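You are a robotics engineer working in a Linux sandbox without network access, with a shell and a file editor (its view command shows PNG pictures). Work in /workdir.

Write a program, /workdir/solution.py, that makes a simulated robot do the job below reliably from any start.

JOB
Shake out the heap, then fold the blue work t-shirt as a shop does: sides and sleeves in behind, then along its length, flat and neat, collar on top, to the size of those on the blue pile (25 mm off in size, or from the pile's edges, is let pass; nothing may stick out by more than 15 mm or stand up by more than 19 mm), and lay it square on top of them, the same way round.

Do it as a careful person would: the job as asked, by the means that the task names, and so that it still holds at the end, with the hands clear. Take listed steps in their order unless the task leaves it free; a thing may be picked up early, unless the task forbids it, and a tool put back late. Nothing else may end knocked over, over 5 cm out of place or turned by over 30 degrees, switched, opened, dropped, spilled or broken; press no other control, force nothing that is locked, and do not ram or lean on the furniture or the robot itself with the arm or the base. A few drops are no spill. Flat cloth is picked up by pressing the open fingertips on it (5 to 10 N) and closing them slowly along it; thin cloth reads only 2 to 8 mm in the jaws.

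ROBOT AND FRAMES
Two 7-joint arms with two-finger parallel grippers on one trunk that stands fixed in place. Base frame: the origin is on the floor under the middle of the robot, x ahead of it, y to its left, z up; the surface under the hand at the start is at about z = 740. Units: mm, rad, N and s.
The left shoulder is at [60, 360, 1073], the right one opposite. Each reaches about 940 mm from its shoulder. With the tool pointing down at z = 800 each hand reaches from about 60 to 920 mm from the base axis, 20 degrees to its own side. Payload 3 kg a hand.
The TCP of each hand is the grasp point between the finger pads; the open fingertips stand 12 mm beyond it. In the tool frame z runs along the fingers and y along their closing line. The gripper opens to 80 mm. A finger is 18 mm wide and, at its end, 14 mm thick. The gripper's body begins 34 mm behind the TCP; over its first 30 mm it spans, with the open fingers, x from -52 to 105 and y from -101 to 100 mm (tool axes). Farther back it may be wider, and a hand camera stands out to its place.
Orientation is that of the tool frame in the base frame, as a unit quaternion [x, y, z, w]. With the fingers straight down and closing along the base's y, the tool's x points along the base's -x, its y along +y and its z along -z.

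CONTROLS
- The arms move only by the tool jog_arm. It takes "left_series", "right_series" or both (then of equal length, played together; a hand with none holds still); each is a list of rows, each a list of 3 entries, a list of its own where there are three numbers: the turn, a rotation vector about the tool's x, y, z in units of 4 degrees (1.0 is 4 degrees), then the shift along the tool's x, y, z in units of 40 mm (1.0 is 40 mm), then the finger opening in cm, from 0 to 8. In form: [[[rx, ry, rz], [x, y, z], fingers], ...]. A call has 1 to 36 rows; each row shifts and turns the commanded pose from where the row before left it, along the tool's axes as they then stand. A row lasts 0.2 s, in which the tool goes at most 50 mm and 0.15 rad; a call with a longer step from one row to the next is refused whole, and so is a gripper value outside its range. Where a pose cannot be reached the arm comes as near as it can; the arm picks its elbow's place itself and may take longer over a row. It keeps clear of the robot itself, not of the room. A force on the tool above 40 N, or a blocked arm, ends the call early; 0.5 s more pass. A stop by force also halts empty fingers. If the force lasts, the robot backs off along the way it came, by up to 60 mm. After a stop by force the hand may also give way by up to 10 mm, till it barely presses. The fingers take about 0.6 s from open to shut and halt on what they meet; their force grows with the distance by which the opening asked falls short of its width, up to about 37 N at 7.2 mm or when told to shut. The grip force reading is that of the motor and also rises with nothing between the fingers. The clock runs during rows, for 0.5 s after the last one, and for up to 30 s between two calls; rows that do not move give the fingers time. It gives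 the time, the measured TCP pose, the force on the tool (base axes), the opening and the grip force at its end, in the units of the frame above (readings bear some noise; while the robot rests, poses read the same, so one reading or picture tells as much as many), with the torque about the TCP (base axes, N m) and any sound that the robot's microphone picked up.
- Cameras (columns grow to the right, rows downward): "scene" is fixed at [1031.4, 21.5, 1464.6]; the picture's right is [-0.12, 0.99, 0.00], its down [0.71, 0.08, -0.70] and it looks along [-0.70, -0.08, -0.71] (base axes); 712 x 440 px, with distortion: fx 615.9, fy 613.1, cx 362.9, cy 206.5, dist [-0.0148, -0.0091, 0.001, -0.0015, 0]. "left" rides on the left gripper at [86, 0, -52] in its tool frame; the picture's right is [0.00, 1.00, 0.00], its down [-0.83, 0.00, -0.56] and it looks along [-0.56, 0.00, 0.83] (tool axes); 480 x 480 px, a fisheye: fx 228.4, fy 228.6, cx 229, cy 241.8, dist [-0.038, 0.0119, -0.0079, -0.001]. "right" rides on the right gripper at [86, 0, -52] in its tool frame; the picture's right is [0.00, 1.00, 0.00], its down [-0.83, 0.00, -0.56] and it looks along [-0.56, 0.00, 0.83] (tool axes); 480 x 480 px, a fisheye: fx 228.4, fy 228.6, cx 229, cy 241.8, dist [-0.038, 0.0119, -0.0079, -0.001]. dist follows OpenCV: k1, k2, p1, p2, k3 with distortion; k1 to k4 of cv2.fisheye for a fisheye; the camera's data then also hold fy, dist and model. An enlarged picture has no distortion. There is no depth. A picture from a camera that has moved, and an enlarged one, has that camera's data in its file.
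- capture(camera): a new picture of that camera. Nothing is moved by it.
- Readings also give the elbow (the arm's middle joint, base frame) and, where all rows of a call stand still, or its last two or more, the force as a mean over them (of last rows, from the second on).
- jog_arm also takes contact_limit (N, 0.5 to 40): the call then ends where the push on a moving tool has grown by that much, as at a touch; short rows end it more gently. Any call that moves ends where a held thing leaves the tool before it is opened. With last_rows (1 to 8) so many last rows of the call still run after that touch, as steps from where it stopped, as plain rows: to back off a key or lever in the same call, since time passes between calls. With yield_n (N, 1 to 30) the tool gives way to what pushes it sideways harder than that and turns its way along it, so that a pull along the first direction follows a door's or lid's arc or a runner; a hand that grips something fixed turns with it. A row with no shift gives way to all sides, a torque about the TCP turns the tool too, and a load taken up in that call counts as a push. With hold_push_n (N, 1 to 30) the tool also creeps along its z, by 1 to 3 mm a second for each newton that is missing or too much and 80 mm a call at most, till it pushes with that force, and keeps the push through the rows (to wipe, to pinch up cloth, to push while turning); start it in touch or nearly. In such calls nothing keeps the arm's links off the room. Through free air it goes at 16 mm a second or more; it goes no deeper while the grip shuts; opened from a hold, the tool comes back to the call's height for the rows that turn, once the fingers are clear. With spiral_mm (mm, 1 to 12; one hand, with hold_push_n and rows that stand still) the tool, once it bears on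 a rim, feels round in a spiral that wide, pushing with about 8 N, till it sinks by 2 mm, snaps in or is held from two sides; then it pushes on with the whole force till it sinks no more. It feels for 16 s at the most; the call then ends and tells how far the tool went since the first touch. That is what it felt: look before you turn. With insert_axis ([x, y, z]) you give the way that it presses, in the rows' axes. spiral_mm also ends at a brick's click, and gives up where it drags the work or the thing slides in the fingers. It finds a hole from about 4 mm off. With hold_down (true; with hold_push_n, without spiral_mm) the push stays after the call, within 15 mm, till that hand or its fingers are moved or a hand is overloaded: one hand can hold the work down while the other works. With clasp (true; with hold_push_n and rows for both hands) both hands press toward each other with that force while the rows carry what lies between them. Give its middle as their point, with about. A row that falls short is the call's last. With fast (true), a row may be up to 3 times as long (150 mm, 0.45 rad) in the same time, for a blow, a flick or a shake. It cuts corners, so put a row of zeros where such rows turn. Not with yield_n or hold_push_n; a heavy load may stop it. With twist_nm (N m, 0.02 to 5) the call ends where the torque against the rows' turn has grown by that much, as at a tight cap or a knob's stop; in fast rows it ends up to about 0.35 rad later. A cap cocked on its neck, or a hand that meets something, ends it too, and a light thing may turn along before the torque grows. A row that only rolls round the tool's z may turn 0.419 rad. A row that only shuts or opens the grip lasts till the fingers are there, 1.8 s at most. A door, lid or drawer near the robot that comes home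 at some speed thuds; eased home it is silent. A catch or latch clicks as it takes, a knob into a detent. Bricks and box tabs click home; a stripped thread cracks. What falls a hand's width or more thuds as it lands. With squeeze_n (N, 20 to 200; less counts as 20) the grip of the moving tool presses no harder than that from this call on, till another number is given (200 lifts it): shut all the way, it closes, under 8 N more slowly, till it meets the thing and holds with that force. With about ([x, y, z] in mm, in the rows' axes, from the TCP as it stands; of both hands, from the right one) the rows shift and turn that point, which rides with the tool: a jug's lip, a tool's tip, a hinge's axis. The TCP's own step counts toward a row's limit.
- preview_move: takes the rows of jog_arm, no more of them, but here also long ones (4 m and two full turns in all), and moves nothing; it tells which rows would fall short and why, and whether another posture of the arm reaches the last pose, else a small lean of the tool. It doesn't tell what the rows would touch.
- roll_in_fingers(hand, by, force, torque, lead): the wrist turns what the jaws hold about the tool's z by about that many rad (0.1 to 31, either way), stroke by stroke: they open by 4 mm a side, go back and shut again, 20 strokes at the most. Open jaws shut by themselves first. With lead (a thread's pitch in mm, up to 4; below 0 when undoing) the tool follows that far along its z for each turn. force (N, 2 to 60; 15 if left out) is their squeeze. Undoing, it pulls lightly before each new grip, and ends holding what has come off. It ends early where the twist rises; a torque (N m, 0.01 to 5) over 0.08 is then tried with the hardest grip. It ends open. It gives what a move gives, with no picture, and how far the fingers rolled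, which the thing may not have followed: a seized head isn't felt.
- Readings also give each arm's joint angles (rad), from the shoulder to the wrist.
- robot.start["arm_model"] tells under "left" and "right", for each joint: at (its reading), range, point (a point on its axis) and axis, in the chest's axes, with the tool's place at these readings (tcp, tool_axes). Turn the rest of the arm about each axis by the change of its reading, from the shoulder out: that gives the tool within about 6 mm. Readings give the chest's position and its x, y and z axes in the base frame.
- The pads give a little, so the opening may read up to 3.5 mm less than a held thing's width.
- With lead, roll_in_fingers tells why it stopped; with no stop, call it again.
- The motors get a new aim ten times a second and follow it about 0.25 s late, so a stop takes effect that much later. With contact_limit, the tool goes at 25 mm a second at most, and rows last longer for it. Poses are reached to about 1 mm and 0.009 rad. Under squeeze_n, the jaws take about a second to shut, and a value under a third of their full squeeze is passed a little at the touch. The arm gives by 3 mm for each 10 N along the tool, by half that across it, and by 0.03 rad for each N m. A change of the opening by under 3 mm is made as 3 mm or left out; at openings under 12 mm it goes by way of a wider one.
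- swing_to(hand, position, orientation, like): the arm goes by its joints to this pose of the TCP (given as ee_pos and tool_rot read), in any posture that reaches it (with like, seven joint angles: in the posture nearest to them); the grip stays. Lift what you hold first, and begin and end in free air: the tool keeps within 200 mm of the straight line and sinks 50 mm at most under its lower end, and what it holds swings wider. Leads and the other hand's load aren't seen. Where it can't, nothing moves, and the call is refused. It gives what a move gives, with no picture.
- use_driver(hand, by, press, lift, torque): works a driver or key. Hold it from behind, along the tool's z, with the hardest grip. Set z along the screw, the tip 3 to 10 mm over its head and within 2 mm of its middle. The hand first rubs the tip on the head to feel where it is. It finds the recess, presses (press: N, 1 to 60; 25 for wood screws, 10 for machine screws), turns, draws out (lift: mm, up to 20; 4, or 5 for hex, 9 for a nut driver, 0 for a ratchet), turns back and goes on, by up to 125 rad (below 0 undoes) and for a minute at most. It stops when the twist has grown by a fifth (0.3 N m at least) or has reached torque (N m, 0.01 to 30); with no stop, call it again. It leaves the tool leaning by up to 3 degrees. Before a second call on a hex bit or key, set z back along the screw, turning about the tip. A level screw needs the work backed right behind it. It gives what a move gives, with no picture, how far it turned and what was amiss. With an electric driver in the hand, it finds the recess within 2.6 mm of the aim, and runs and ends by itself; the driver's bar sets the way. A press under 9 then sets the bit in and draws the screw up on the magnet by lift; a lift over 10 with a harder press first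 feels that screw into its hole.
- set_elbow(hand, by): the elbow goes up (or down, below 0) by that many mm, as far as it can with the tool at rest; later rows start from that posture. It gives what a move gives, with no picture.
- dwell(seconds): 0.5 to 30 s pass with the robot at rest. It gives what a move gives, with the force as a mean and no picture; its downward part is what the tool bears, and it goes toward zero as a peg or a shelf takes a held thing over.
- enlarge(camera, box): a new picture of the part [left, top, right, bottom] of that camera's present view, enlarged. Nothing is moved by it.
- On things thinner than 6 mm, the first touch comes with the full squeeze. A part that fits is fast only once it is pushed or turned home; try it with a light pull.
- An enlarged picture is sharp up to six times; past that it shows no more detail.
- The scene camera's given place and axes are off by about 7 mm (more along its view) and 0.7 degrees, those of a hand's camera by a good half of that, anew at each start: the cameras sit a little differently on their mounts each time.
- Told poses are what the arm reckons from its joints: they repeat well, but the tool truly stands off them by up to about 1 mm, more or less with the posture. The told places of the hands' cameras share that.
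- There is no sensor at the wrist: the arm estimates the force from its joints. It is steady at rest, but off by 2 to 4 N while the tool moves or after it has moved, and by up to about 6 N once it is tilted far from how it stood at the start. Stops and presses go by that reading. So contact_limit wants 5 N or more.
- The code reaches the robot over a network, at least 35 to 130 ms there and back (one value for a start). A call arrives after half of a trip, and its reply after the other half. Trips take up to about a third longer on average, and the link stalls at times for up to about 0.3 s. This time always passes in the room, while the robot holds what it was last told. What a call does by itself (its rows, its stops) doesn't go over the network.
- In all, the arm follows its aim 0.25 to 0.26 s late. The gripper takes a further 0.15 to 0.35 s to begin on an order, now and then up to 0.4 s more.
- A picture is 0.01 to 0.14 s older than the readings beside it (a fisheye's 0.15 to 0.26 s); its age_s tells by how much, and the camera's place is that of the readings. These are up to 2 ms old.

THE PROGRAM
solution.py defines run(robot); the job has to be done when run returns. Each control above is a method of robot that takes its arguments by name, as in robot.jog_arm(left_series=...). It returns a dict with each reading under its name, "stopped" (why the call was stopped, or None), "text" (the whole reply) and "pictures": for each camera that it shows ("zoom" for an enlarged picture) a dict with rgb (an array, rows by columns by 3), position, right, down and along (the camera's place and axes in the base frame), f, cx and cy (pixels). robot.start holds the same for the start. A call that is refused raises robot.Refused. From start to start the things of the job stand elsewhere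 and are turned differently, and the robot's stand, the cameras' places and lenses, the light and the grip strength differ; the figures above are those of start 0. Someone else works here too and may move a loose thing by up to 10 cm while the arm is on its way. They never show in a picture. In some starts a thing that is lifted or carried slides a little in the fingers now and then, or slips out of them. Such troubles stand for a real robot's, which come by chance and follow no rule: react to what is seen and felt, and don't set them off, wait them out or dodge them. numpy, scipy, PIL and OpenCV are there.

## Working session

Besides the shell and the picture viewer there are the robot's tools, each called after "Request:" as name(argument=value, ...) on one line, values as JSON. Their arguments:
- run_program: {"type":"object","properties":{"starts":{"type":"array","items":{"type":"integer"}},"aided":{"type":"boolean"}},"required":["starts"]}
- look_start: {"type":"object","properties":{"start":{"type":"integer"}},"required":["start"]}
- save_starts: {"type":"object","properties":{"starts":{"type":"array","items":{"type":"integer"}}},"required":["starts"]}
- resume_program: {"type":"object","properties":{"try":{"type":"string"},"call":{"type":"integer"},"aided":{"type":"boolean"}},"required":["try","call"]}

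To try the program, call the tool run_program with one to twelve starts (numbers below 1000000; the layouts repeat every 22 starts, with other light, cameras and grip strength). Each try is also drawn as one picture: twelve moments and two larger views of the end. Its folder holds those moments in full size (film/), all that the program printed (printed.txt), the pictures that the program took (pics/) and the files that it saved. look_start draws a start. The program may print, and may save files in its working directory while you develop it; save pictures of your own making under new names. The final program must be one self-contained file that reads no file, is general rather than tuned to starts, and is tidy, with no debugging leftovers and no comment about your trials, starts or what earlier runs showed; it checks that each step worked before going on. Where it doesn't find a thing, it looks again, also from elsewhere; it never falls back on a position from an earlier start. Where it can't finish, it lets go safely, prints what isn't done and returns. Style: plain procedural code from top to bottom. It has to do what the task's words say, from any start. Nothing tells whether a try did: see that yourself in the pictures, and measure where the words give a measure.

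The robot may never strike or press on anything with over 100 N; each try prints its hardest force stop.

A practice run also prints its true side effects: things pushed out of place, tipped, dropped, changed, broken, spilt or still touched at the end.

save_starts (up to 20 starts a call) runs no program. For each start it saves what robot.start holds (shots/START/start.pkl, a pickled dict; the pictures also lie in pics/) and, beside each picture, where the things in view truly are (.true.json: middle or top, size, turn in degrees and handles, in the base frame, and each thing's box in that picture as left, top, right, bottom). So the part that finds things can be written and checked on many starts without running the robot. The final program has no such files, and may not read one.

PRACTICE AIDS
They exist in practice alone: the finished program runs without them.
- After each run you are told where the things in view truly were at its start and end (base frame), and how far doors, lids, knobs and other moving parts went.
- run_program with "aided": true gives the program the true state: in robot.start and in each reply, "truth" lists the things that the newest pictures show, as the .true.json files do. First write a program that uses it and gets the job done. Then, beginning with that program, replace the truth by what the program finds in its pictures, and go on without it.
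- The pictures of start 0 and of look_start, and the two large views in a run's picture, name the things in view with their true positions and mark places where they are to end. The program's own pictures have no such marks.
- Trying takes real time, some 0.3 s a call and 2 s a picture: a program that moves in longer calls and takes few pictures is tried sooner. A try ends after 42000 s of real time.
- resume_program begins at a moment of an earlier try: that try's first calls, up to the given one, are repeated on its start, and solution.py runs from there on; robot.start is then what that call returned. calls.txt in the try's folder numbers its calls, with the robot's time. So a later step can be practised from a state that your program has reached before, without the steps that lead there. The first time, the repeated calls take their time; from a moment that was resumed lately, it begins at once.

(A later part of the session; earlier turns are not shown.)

View /workdir/m.png

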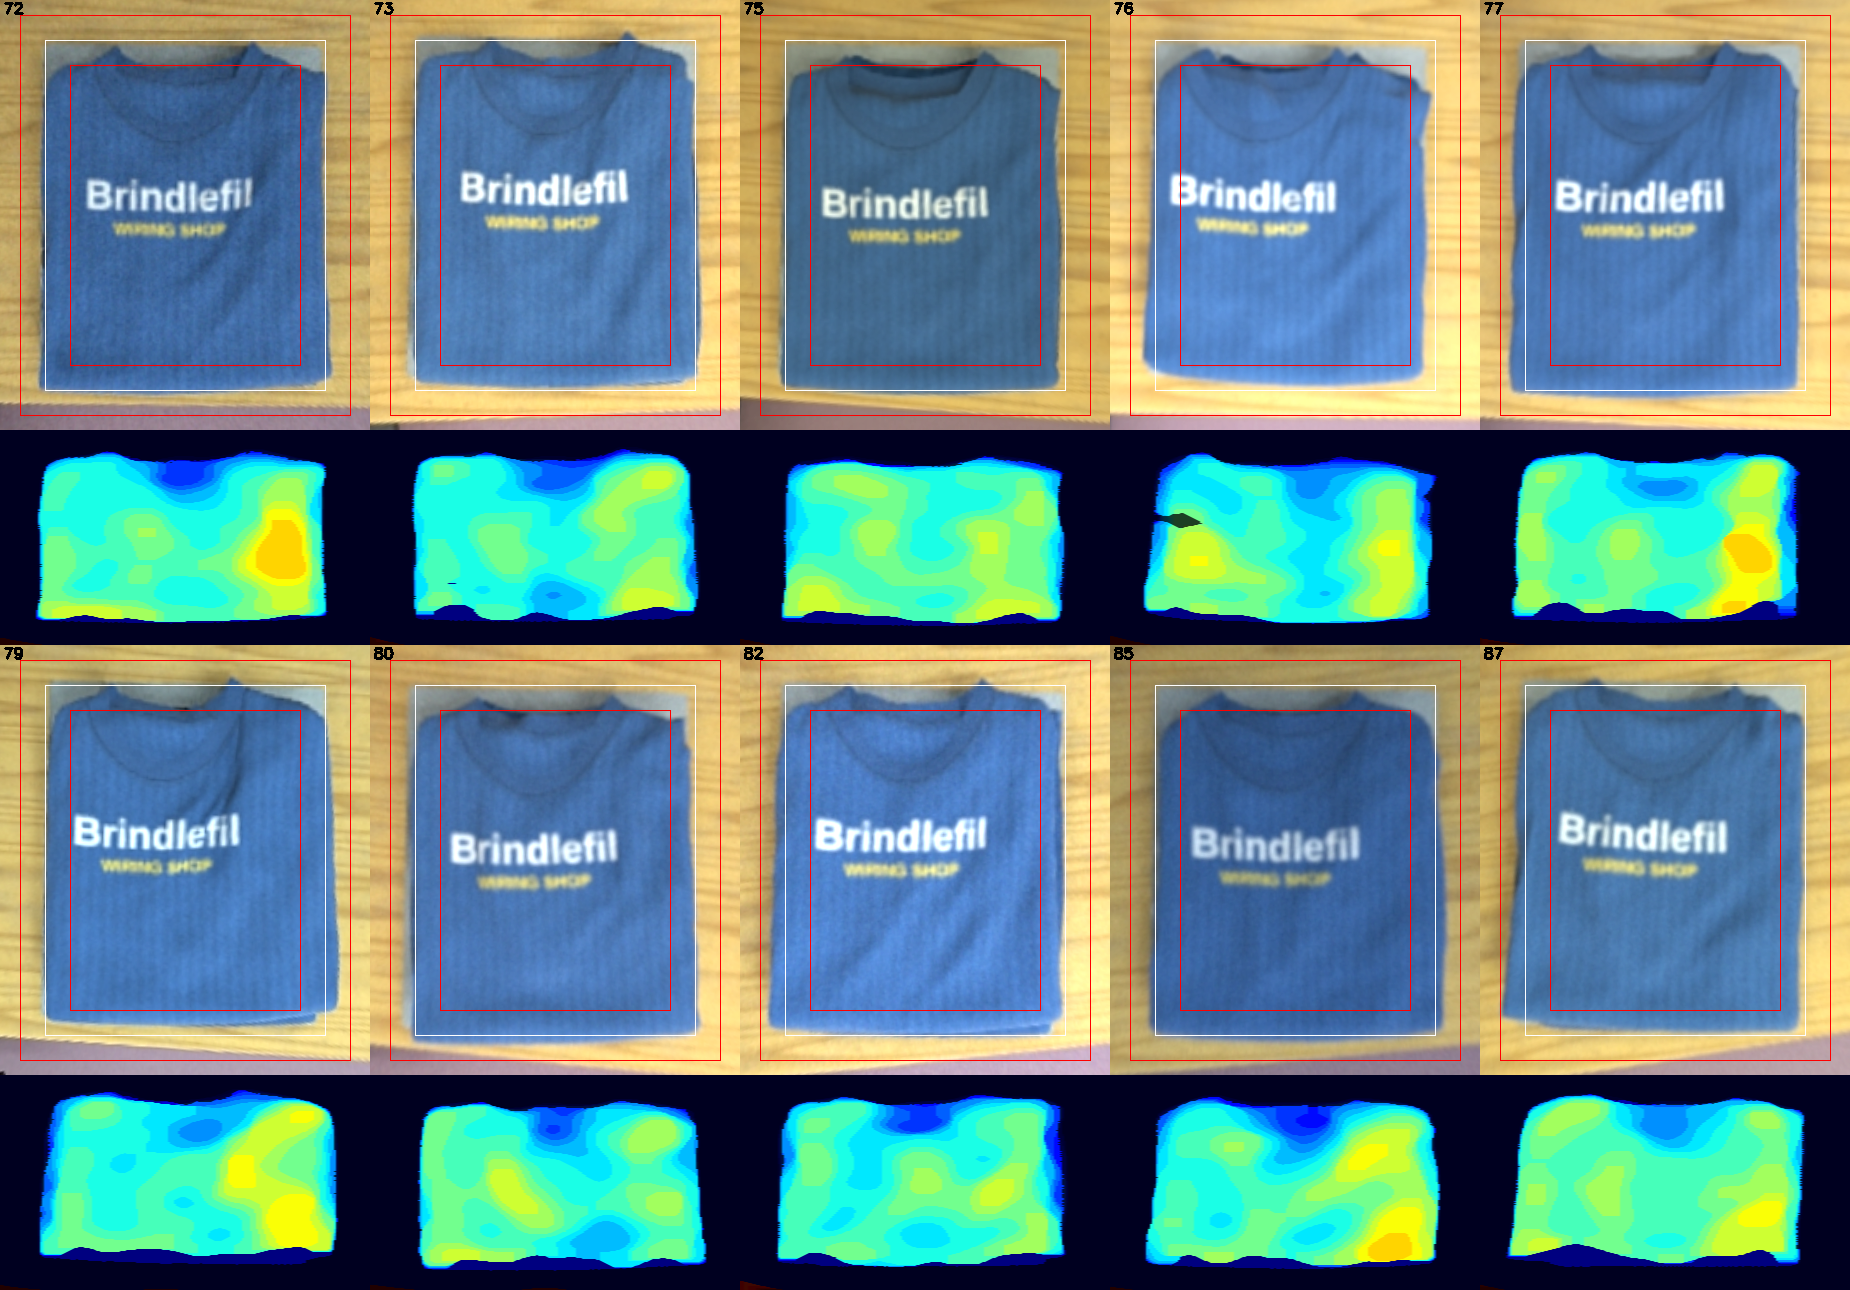

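View /workdir/runs/043_start79/film.png

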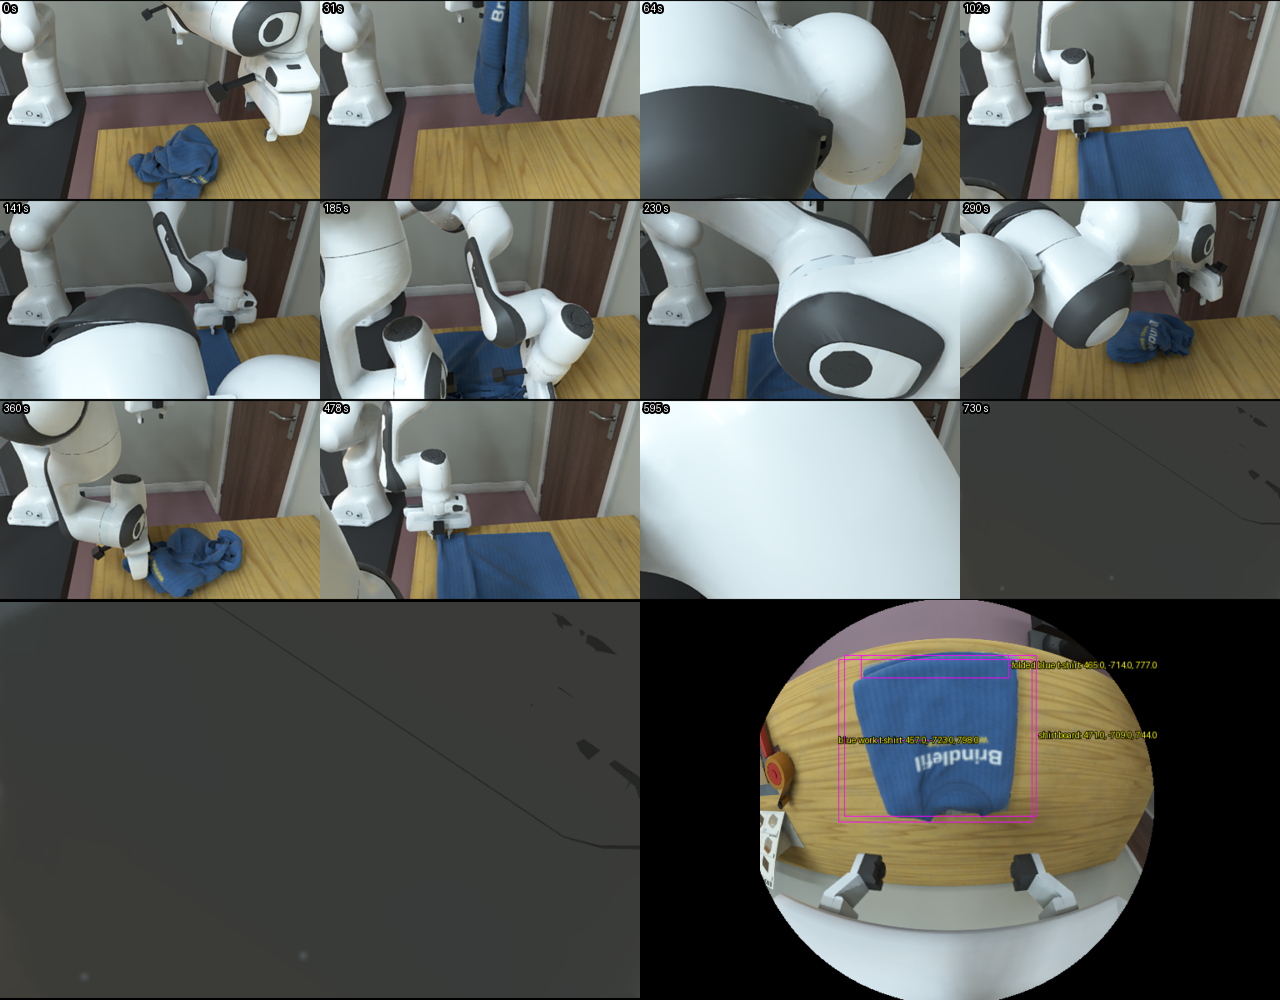

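```bash
cd /workdir && sed -n 1,560p solution.py
```

```text
"""Shakes out a heaped t-shirt, folds it as a shop does and lays it on the pile.

The shirt is opened by its ends, laid face down with its collar to the right, and folded on the table.
Only the right hand reaches the pile, so the board under the pile is drawn to where both hands can lay
the shirt on it, and is then pushed back to its place.
"""
from contextlib import suppress

import cv2
import numpy as np
from scipy import ndimage, optimize
from scipy.spatial.transform import Rotation

HANDS = ("left", "right")
SHOULDER = {"left": np.array([60.0, 360.0, 1073.0]), "right": np.array([60.0, -360.0, 1073.0])}
PARKED = {"left": (450, 480), "right": (450, -700)}
TABLE = 740.0
TIP = 12.0                                  # the fingertips stand this far beyond the TCP
NEAR_PITCH, FAR_PITCH = 8, -12              # these keep the wrists apart when one hand works ahead of the other
MAP_X, MAP_Y, CELL = 1150.0, 500.0, 2.0     # far left corner and cell of the table map
MAP_SHAPE = (500, 850)
XY = np.array([MAP_X, MAP_Y], np.float32) - CELL * np.moveaxis(np.indices(MAP_SHAPE, dtype=np.float32), 0, -1)

state = {}


class Setback(Exception):
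    """A step did not work out."""


def require(condition, problem):
    if not condition:
        raise Setback(problem)


def vec(*values):
    return np.array(values, float)


def unit(v):
    return np.asarray(v, float) / np.linalg.norm(v)


def heading(v):
    return float(np.degrees(np.arctan2(v[1], v[0])))


def turned(v, degrees):
    c, s = np.cos(np.radians(degrees)), np.sin(np.radians(degrees))
    return np.asarray(v, float) @ np.array([[c, s], [-s, c]])


def near_angle(angle, wanted, period=360.0):
    return (angle - wanted + period / 2) % period - period / 2 + wanted


def reach(hand, xy):
    return np.linalg.norm(np.asarray(xy) - SHOULDER[hand][:2], axis=-1)


# ---------------------------------------------------------------- motion
# A hand's goal is (x, y, height of the fingertips over the table, yaw, pitch, opening, roll).
# At yaw 0 the camera is on the robot's side of the fingers and they close along y; a positive
# pitch points the fingers away from the camera, a positive roll to its left.

def tilt_of(hand, goal):
    """The way that the fingers point off the vertical, and the part of it that the arm's reach asks for."""
    x, y, height, yaw, pitch, _, roll = (*goal, 0, 0)[:7]
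    tilt = turned(np.radians([pitch, roll]), yaw)
    offset = vec(x, y, TABLE + TIP + height) - SHOULDER[hand]
    outward = unit(offset[:2])
    leans = np.radians(np.arange(-50, 100, 0.25))
    total = leans + tilt @ outward
    wrist = np.hypot(np.hypot(*offset[:2]) - 207 * np.sin(total) - 88 * np.cos(total),
                     offset[2] + 207 * np.cos(total) - 88 * np.sin(total))
    lean = leans[np.argmin(np.abs(leans) + 0.1 * np.abs(wrist - np.clip(wrist, 250, 695)))]
    return tilt + lean * outward, lean


def tool_pose(hand, goal):
    tilt = tilt_of(hand, goal)[0]
    upright = Rotation.from_euler("z", goal[3], degrees=True) * Rotation.from_quat([0, 1, 0, 0])
    return vec(goal[0], goal[1], TABLE + TIP + goal[2]), Rotation.from_rotvec([tilt[1], -tilt[0], 0]) * upright


def measured(hand):
    reply = state["reply"]
    return np.array(reply[hand + "_ee_pos"], float), Rotation.from_quat(reply[hand + "_tool_rot"])


def width(hand):
    return state["reply"][hand + "_grip_width"]


def place(hand):
    return state["goal"][hand][:3].copy()


def holds(hand):
    return state["goal"][hand][5] == 0 and width(hand) > 0.8


def take_up(hand):
    """Goes on from where the hand really is."""
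    position, orientation = state["pose"][hand] = measured(hand)
    goal = state["goal"][hand]
    goal[:3] = position - [0, 0, TABLE + TIP]
    goal[3] += (orientation * tool_pose(hand, goal)[1].inv()).as_rotvec(degrees=True)[2]


def begin(robot):
    state.update(robot=robot, reply=robot.start, pose={}, goal={}, camera_offset={h: np.zeros(3) for h in HANDS},
                 pile_bound=0.0, board_moved=False, on_pile=False, away_from=None)
    for hand in HANDS:
        state["goal"][hand] = vec(0, 0, 0, 0, 0, min(width(hand), 80) if width(hand) > 22 else 0, 0)
        take_up(hand)


def play(paths, **options):
    """Runs each hand through its list of (goal, position, orientation), one to a row."""
    for first in range(0, len(next(iter(paths.values()))), 36):
        series = {}
        for hand, path in paths.items():
            rows = series[hand + "_series"] = []
            for goal, position, orientation in path[first:first + 36]:
                back = state["pose"][hand][1].inv()
                rows.append([((back * orientation).as_rotvec(degrees=True) / 4).tolist(),
                             (back.apply(position - state["pose"][hand][0]) / 40).tolist(),
                             float(np.clip(goal[5] / 10, 0, 8))])
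                state["pose"][hand], state["goal"][hand] = (position, orientation), goal.copy()
        if any(np.linalg.norm(row[0]) > 2.1 for rows in series.values() for row in rows):
            options["fast"] = True
        try:
            state["reply"] = state["robot"].jog_arm(**series, **options)
            problem = state["reply"]["stopped"]
        except state["robot"].Refused as refusal:
            problem = f"a move was refused ({refusal})"
        for hand in paths:
            (position, orientation), (wanted, wanted_orientation) = measured(hand), state["pose"][hand]
            if np.linalg.norm(position - wanted) > 22 or (orientation.inv() * wanted_orientation).magnitude() > 0.15:
                problem = problem or f"the {hand} hand did not get to where it was sent"
        for hand in paths:
            if problem:
                take_up(hand)
            elif place(hand)[2] > 65:
                state["pose"][hand] = measured(hand)
        require(not problem, problem)


def leg(starts, ends, speed):
    """The rows that take the hands together from one goal to the next; the speed is in mm a second."""
    slip = {h: (starts[h][2] * tool_pose(h, starts[h][0])[1].inv()).as_rotvec() for h in ends}

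    def at(hand, t):
        goal = starts[hand][0] + t * (ends[hand] - starts[hand][0])
        position, orientation = tool_pose(hand, goal)
        return goal, position, Rotation.from_rotvec((1 - t) * slip[hand]) * orientation

    times = np.linspace(0, 1, 21)
    effort = np.full(20, 1e-6)
    for hand in ends:
        _, positions, orientations = zip(*(at(hand, t) for t in times))
        orientations = Rotation.concatenate(orientations)
        effort = np.maximum.reduce([effort, np.linalg.norm(np.diff(positions, axis=0), axis=1) / (0.2 * speed),
                                    (orientations[:-1].inv() * orientations[1:]).magnitude() / min(speed / 1000, 0.27)])
    total = np.r_[0, np.cumsum(effort)]
    count = max(1, int(np.ceil(total[-1] - 0.01)))
    return {h: [at(h, t) for t in np.interp(np.arange(1, count + 1) / count * total[-1], total, times)] for h in ends}


def route(speed, rest=0, after=None, **goals):
    """Rows through each hand's list of goals; what a goal leaves out or gives as None stays as it is."""
    goals = {h: g if isinstance(g, list) else [g] for h, g in goals.items()}
    paths = after or {h: [] for h in goals}
    for k in range(max(len(g) for g in goals.values())):
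        starts = {h: paths[h][-1] if paths[h] else (state["goal"][h], *state["pose"][h]) for h in goals}
        ends = {}
        for hand, goal in goals.items():
            given = tuple(goal[min(k, len(goal) - 1)]) + (None,) * 7
            ends[hand] = vec(*(old if new is None else new for old, new in zip(starts[hand][0], given)))
        for hand, rows in leg(starts, ends, speed).items():
            paths[hand] += rows
    return {h: path + path[-1:] * rest for h, path in paths.items()}


def through(speed, rest, after, *stations):
    """Rows through stations that each give a goal for both hands."""
    return route(speed, rest, after, **{h: [station[h] for station in stations] for h in HANDS})


def move(speed, rest=0, **goals):
    play(route(speed, rest, **goals), fast=True)


def carry(paths):
    """Plays the rows, and makes sure that no hand has lost its cloth on the way."""
    holding = [hand for hand in paths if state["goal"][hand][5] == 0]
    play(paths, fast=True)
    require(all(holds(hand) for hand in holding), "the shirt slipped from the fingers")


def park(hand):
    """Takes a free hand out of the other's way."""
    x, y, height = place(hand)
    side = np.sign(SHOULDER[hand][1])
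    aside = y + 110 * side if side * y < 300 else y
    move(500, **{hand: [(x, y, max(height, 140)), (x, aside, max(height, 220)), (*PARKED[hand], 330, 0, 0, 80, 0)]})


def press(hands, force, openings, slide=()):
    """Pushes down with the force, while the fingers go through the openings and then through the steps of a slide."""
    rows = [[[0, 0, 0], [0, 0, 0], float(opening) / 10] for opening in openings]
    rows += [[[0, 0, 0], (step / 40).tolist(), rows[-1][2]] for step in slide]
    state["reply"] = state["robot"].jog_arm(**{hand + "_series": rows for hand in hands}, hold_push_n=force)
    for hand in hands:
        state["goal"][hand][5] = openings[-1]
        take_up(hand)


def pitched(hand, goal, limit):
    """The goal, pitched by up to so many degrees where that spares the arm a lean across the fingers."""
    goals = [(*goal[:4], pitch, *goal[5:]) for pitch in range(-limit, limit + 1, 2)]
    return min(goals, key=lambda g: np.degrees(abs(tilt_of(hand, g)[1])) + 0.3 * abs(g[4] - goal[4]))


def in_line(near, far, span, xy, height, yaw, roll=0.0):
    """Goals for two hands that hold an edge between them, one ahead of the other at yaw 0."""
    half = turned([span / 2, 0], yaw)
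    return {near: pitched(near, (*(xy - half), height, yaw, NEAR_PITCH, 0, roll), 34),
            far: pitched(far, (*(xy + half), height, yaw, FAR_PITCH, 0, roll), 34)}


def hover(opening, height, **spots):
    """The goals that hold the open fingertips over each hand's (xy, yaw, pitch, roll)."""
    goals = {h: pitched(h, (*xy, 0, yaw, pitch, opening, roll), 18) for h, (xy, yaw, pitch, roll) in spots.items()}
    return {h: (*(goal[:2] - TIP * tilt_of(h, goal)[0]), height, *goal[3:]) for h, goal in goals.items()}


def pinch(opening, thickness, above=70.0, feel=3, least=0.8, **spots):
    """Presses the open fingertips on the cloth at each hand's (xy, yaw, pitch, roll) and closes them along it.

    A hand that catches less than the least thickness tries once more."""
    require(all(reach(hand, spot[0]) < 860 for hand, spot in spots.items()), "the cloth is out of reach")
    require(len(spots) == 1 or np.linalg.norm(spots["left"][0] - spots["right"][0]) > 205,
            "the hands have no room side by side")
    goals = hover(opening, thickness + above, **spots)
    dips = {h: np.abs(tool_pose(h, goals[h])[1].as_matrix()[2, :2]) @ [9, opening / 2 + 14] for h in spots}
    low = {h: (*goals[h][:2], max(thickness, dips[h]) + 3) for h in spots}      # one tilted fingertip stands lower
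    for wanted in (least, 0.8):
        rows = route(500, **{h: [goals[h], (None, None, low[h][2] + 22)] for h in spots})
        with suppress(Setback):     # a firm touch ends the move early
            play(route(90, 0, rows, **{h: low[h] for h in spots}), fast=True)
        require(all(np.linalg.norm(place(h) - low[h]) < 14 for h in spots), "a hand did not get down to the cloth")
        press(spots, 8, [opening] * feel + list(np.linspace(opening, 0, 5)[1:]) + [0])
        if state["reply"]["stopped"] or max(width(h) for h in spots) > 20:
            press(spots, 8, [0, 0, 0])
        spots = [hand for hand in spots if width(hand) <= wanted]
        if not spots:
            return
        let_go(30, 40, **{hand: (0, 0) for hand in spots})
    raise Setback("the fingers caught no cloth")


def let_go(opening=30.0, rise=90.0, **slides):
    """Opens the fingers a little and draws them off the cloth, first sideways and then up."""
    for _ in range(3):
        play({h: [(np.r_[state["goal"][h][:5], opening, state["goal"][h][6]], state["pose"][h][0] + [0, 0, lift],
                   state["pose"][h][1]) for lift in (0.6, 0, 0.6, 0)] for h in slides})
        if min(width(hand) for hand in slides) > opening - 8:
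            break
    rows = route(150, **{h: place(h) + [*slide, 4] for h, slide in slides.items()})
    play(route(400, 0, rows, **{h: place(h) + [*slide, rise] for h, slide in slides.items()}), fast=True)


def untwist(hand, goal, inward=0.0):
    """Swings a free hand to a goal if its arm has wound itself up, or if its elbow is wanted inward or outward."""
    angles = state["reply"][hand + "_joint angles"]
    if abs(angles[0] - angles[2]) < 2.0 and not inward:
        return
    position, orientation = tool_pose(hand, goal)
    mirror = -1 if hand == "left" else 1
    turn = mirror * np.radians(heading(position - SHOULDER[hand]))
    try:
        state["reply"] = state["robot"].swing_to(
            hand=hand, position=position.tolist(), orientation=orientation.as_quat().tolist(),
            like=[0.7 * turn + inward, 0.3 + 0.3 * abs(inward), 0.3 * turn - inward, 1.8, 0.7 * inward, 1.0,
                  float(turn - mirror * np.radians(goal[3]) - 0.4 * inward)])
    except state["robot"].Refused:
        return
    state["goal"][hand][[3, 4, 6]] = goal[3], goal[4], 0
    take_up(hand)


# ---------------------------------------------------------------- pictures

def capture(hand):
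    """A picture of the hand's camera, with its place put right."""
    picture = dict(state["robot"].capture(camera=hand)["pictures"][hand])
    picture["position"] = np.array(picture["position"]) + measured(hand)[1].apply(state["camera_offset"][hand])
    return picture


def sample(picture, points):
    """A hand camera's colours at a grid of points, and which of them it sees clear of the fingers."""
    d = (np.asarray(points) - picture["position"]).astype(np.float32)
    x, y, z = (d @ np.asarray(picture[axis], np.float32) for axis in ("right", "down", "along"))
    k = [float(c) for c in picture["dist"]]
    r = np.hypot(x, y) + 1e-6
    t = np.arctan2(r, z)
    t2 = t * t
    scale = t * (1 + t2 * (k[0] + t2 * (k[1] + t2 * (k[2] + t2 * k[3])))) / r
    u = picture["cx"] + picture["f"] * scale * x
    v = picture["cy"] + picture["fy"] * scale * y
    rows, columns = picture["rgb"].shape[:2]
    seen = (t < 1.0) & (u >= 0) & (v >= 0) & (u <= columns - 1) & (v <= rows - 1)
    seen &= y < z * np.where(np.abs(x) < 0.27 * z, 0.5, 0.25)
    rgb = cv2.remap(picture["rgb"], u.astype(np.float32), v.astype(np.float32), cv2.INTER_LINEAR)
    rgb[~seen] = 0
    return rgb, seen


def at_height(xy, height):
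    return np.concatenate([xy, np.full(xy.shape[:-1] + (1,), TABLE + height, np.float32)], -1)


def from_above(picture, height):
    """The picture laid onto the plane that high over the table."""
    return sample(picture, at_height(XY, height))


def look(height=350.0, outward=0.0, **spots):
    """Holds each hand's camera over its spot, turned to its own side by so many degrees, and takes a picture."""
    goals = {}
    for hand, xy in spots.items():
        yaw = outward if hand == "right" else -outward
        goal = goals[hand] = vec(*(np.maximum(xy, [320, -2000]) + turned([73, 0], yaw)), height, yaw, -12, 80, 0)
        lean = tilt_of(hand, goal)[1]       # a hand that has to lean looks farther out
        goal[:2] -= 0.43 * height * lean * unit(goal[:2] - SHOULDER[hand][:2])
        untwist(hand, goal)
    move(500, rest=2, **goals)
    pictures = {hand: capture(hand) for hand in spots}
    return pictures


def blueness(rgb):
    soft = cv2.GaussianBlur(rgb.astype(np.float32), (0, 0), 0.8)
    return (soft[..., 2] - soft[..., 0]) / (soft[..., 2] + soft[..., 0] + 12)


def tidy(mask, size=3):
    return ndimage.binary_fill_holes(cv2.morphologyEx(mask.astype(np.uint8), cv2.MORPH_OPEN, np.ones((size, size))))


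def largest(mask):
    count, labels, stats, _ = cv2.connectedComponentsWithStats(mask.astype(np.uint8), connectivity=4)
    if count < 2:
        return np.zeros(mask.shape, bool)
    return labels == 1 + np.argmax(stats[1:, cv2.CC_STAT_AREA])


def rim_of(mask, seen):
    """The points of a patch's rim that are in plain view, and the share of the rim that they make up."""
    rim = max(cv2.findContours(mask.astype(np.uint8), cv2.RETR_EXTERNAL, cv2.CHAIN_APPROX_NONE)[0], key=len)[:, 0]
    plain = cv2.erode(seen.astype(np.uint8), np.ones((7, 7)))[rim[:, 1], rim[:, 0]] > 0
    return XY[rim[plain, 1], rim[plain, 0]].astype(float), plain.mean()


def shirt_in(picture, height=4.0):
    """A view from above, the cells that show the shirt, and the points of its rim that are in plain view."""
    view, seen = from_above(picture, height)
    seen &= XY[..., 1] > state["pile_left"]
    mask = largest(tidy((blueness(view) > 0.15) & seen))
    require(mask.sum() > 400, "the shirt is not in view")
    rim = rim_of(mask, seen)[0]
    require(len(rim) > 30, "the shirt's rim is not in view")
    return view, mask, rim


def tip_of(points, scores, depth=45.0):
    """The end of a patch of cloth that scores best, and the way that it points."""
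    end = points[np.argmax(scores)]
    end = points[(scores > scores.max() - 4) & (np.linalg.norm(points - end, axis=1) < depth)].mean(0)
    near = points[np.linalg.norm(points - end, axis=1) < depth]
    return end, unit(end - near.mean(0) + 1e-6)


# ---------------------------------------------------------------- the table and the pile

PILE_TOP, BOARD_EDGE = 47.0, 160.0      # the pile's height, and half the width of the board under it


def woodiness(rgb):
    soft = cv2.GaussianBlur(rgb.astype(np.float32), (0, 0), 1.0)
    return (soft[..., 1] - soft[..., 2]) / (soft[..., 1] + soft[..., 2] + 12)


def table_in(picture, spot):
    """The cells that have the colour of the table top at the spot."""
    view = from_above(picture, 0)[0]
    tone, light = woodiness(view), cv2.GaussianBlur(view[..., 1], (0, 0), 1.5)
    here = np.linalg.norm(XY - spot, axis=-1) < 60
    return largest(tidy((tone > 0.6 * np.median(tone[here])) & (light > 0.45 * np.median(light[here])), 5))


def pile_in(picture, spot, height):
    """The middle, the yaw and the (length, width) of the blue pile near the spot, if all of it is in view."""
    view, seen = from_above(picture, height - 6)
    mask = largest(tidy((blueness(view) > 0.25) & seen & (np.abs(XY[..., 1] - spot[1]) < 330)
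                        & (XY[..., 1] < state["pile_bound"]), 5))
    if mask.sum() * CELL ** 2 < 50000:
        return None
    rim, share = rim_of(mask, seen)
    if share < 0.9:
        return None
    yaw = near_angle(cv2.minAreaRect(rim.astype(np.float32))[2], 0, 90)
    along, across = turned(rim - rim.mean(0), -yaw).T
    edges = [(np.abs(along) < 0.36 * np.ptp(along)) & (side * across > 0.4 * np.ptp(across)) for side in (-1, 1)]
    if min(edge.sum() for edge in edges) < 20:
        return None
    yaw = np.mean([near_angle(heading(fit_line(rim[edge])[1]), yaw, 180) for edge in edges])
    along, across = turned(rim, -yaw).T
    sides = [np.percentile(across[edge], share) for edge, share in zip(edges, (15, 85))]
    ends = np.percentile(along, [1, 99.8])
    return turned([ends.mean(), np.mean(sides)], yaw), float(yaw), vec(np.ptp(ends), np.ptp(sides)) + CELL


def find_pile(spot, height=PILE_TOP):
    """Looks for the pile until it is seen from straight above."""
    for offset in ((0, 0), (0, -150), (0, 150), (120, 0)):
        aim = spot + offset
        for _ in range(3):
            pile = pile_in(look(height + 290, right=aim)["right"], aim, height)
            if pile is None:
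                break
            if np.linalg.norm(pile[0] - aim) < 50:
                return pile
            aim = pile[0]
    raise Setback("the pile was not found")


def calibrate(**spots):
    """Finds how far each camera sits off its told place, from how the view shifts when the hand turns."""
    looks = [(look(300, outward, **spots), {h: measured(h)[1].as_matrix()[:2, :2] for h in spots})
             for outward in (90, 0)]
    for hand, spot in spots.items():
        grid = at_height(spot + np.moveaxis(np.mgrid[-170:170, -170:170], 0, -1).astype(float), 35)
        first, second = (blueness(sample(pictures[hand], grid)[0]) for pictures, _ in looks)
        match = cv2.matchTemplate(second, first[30:-30, 30:-30], cv2.TM_CCOEFF_NORMED)
        shift = np.array(np.unravel_index(np.argmax(match), match.shape)) - 30
        offset = np.linalg.solve(looks[0][1][hand] - looks[1][1][hand], shift)
        if match.max() > 0.9 and np.linalg.norm(offset) < 18:
            state["camera_offset"][hand][:2] += offset


def survey():
    """Finds the table's near and left edges, and the pile."""
    pictures = look(390, left=(420, 120), right=(470, -720))
    pile = pile_in(pictures["right"], (450, -720), PILE_TOP)
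    centre = find_pile(vec(480, -720))[0] if pile is None else pile[0]
    view, seen = from_above(pictures["left"], 30)
    heap = largest(tidy((blueness(view) > 0.2) & seen & (XY[..., 1] > centre[1] + 250)))
    calibrate(right=centre, **({"left": XY[heap].mean(0).astype(float)} if heap.any() else {}))
    centre, yaw, size = find_pile(centre)
    state.update(pile=centre, pile_yaw=yaw, pile_size=size, breadth=size[1] - 8)
    mark_pile(centre, yaw)
    wood = table_in(pictures["right"], vec(centre[0] - 60, state["pile_left"] + 120))
    columns = np.nonzero((XY[0, :, 1] < -250) & (XY[0, :, 1] > -900) & wood.any(0))[0]
    require(len(columns) > 50, "the table's near edge was not found")
    state["near"] = float(np.percentile([XY[wood[:, c], c, 0].min() for c in columns], 30))
    wood = table_in(pictures["left"], vec(centre[0] - 120, max(state["pile_left"] + 120, -380)))
    rows = np.nonzero((abs(XY[:, 0, 0] - state["near"] - 120) < 110) & wood.any(1))[0]
    require(len(rows) > 30, "the table's left end was not found")
    state["left"] = float(np.percentile([XY[r, wood[r], 1].max() for r in rows], 75))


def mark_pile(centre, yaw):
    """Notes how far to the left the pile stands, so that it is not taken for the shirt."""
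    length, breadth = state["pile_size"]
    state["pile_left"] = centre[1] + breadth / 2 + length / 2 * abs(np.sin(np.radians(yaw))) + 22


# ---------------------------------------------------------------- the shirt's shape

# One side of the flat shirt, from the collar to the side seam: (out from the middle, up from the hem).
SIDE = np.array([(74, 665), (94, 649), (205, 610), (290, 567), (362, 510), (278, 396), (230, 405), (230, 300)], float)
HALF_BODY, LENGTH = 230.0, 678.0


def side_points(sign):
    lengths = np.r_[0, np.cumsum(np.linalg.norm(np.diff(SIDE, axis=0), axis=1))]
    along = np.arange(0, lengths[-1], 10.0)
    return np.stack([sign * np.interp(along, lengths, SIDE[:, 0]), np.interp(along, lengths, SIDE[:, 1])], -1)


def on_table(fit, points):
    """Where points of the flat shirt lie; a fit is the middle of the hem and the heading of the collar."""
    return fit[:2] + turned(points, fit[2] - 90)


def fit_side(rim, sign, expected, spread=50):
    """Lays the shoulder and sleeve over the rim; sign is 1 for the side to the right, looking to the collar.

    Gives the fit and its mean miss in mm."""
    blank = np.ones(MAP_SHAPE, np.uint8)
    blank[np.round((MAP_X - rim[:, 0]) / CELL).astype(int), np.round((MAP_Y - rim[:, 1]) / CELL).astype(int)] = 0
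    distance = CELL * cv2.distanceTransform(blank, cv2.DIST_L2, 5)

    def misses(points):
        cells = [(MAP_X - points[..., 0]) / CELL, (MAP_Y - points[..., 1]) / CELL]
        return np.minimum(ndimage.map_coordinates(distance, cells, order=1, cval=30), 30)

    model, armpit = side_points(sign), SIDE[6] * [sign, 1]
    trials = []
    for angle in np.arange(expected - spread, expected + spread + 1, 3.0):
        origins = rim[::4] - turned(armpit, angle - 90)
        scores = misses(origins[:, None] + turned(model[::2], angle - 90)).mean(1)
        trials.append((scores.min(), *origins[np.argmin(scores)], angle))
    centre = model.mean(0)

    def as_fit(p):
        return np.r_[p[:2] - turned(centre, p[2] - 90), p[2]]

    first = np.array(min(trials)[1:])
    first[:2] = on_table(first, centre)
    best = optimize.minimize(lambda p: misses(on_table(as_fit(p), model)).mean(), first, method="Nelder-Mead",
                             options={"initial_simplex": first + np.vstack([np.zeros(3), np.diag([5, 5, 2])]),
                                      "xatol": 0.2, "fatol": 0.02})
    return as_fit(best.x), float(best.fun)


def fit_line(points):
    """A point on the straight edge that most of the points lie on, and its direction."""
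    dx, dy, x, y = cv2.fitLine(points.astype(np.float32), cv2.DIST_HUBER, 3, 0.01, 0.01).ravel()
    return vec(x, y), vec(dx, dy)


def corner_of(rim, way):
    scores = rim @ unit(way)
    return rim[scores > scores.max() - 2].mean(0)


def look_along(middle, height=4.0):
    """A view of the whole shirt, its cells and its rim; each half is as the nearer hand sees it."""
    pictures = look(left=middle + [-30, 185], right=middle + [-5, -170])
    (left_view, left_mask, left_rim), (view, mask, rim) = (shirt_in(pictures[hand], height) for hand in HANDS)
    left_half = XY[..., 1] > middle[1]
    return (np.where(left_half[..., None], left_view, view), np.where(left_half, left_mask, mask),
            np.vstack([left_rim[left_rim[:, 1] > middle[1]], rim[rim[:, 1] <= middle[1]]]))


def shows_print(view, mask):
    """Whether the light print on the chest is to be seen."""
    inner = cv2.erode(mask.astype(np.uint8), np.ones((13, 13))) > 0
    red = cv2.GaussianBlur(view[..., 0].astype(np.float32), (0, 0), 0.8)[inner]
    area = (red > 1.6 * np.median(red) + 12).sum() * CELL ** 2
    return area > 300


# ---------------------------------------------------------------- shaking out
```

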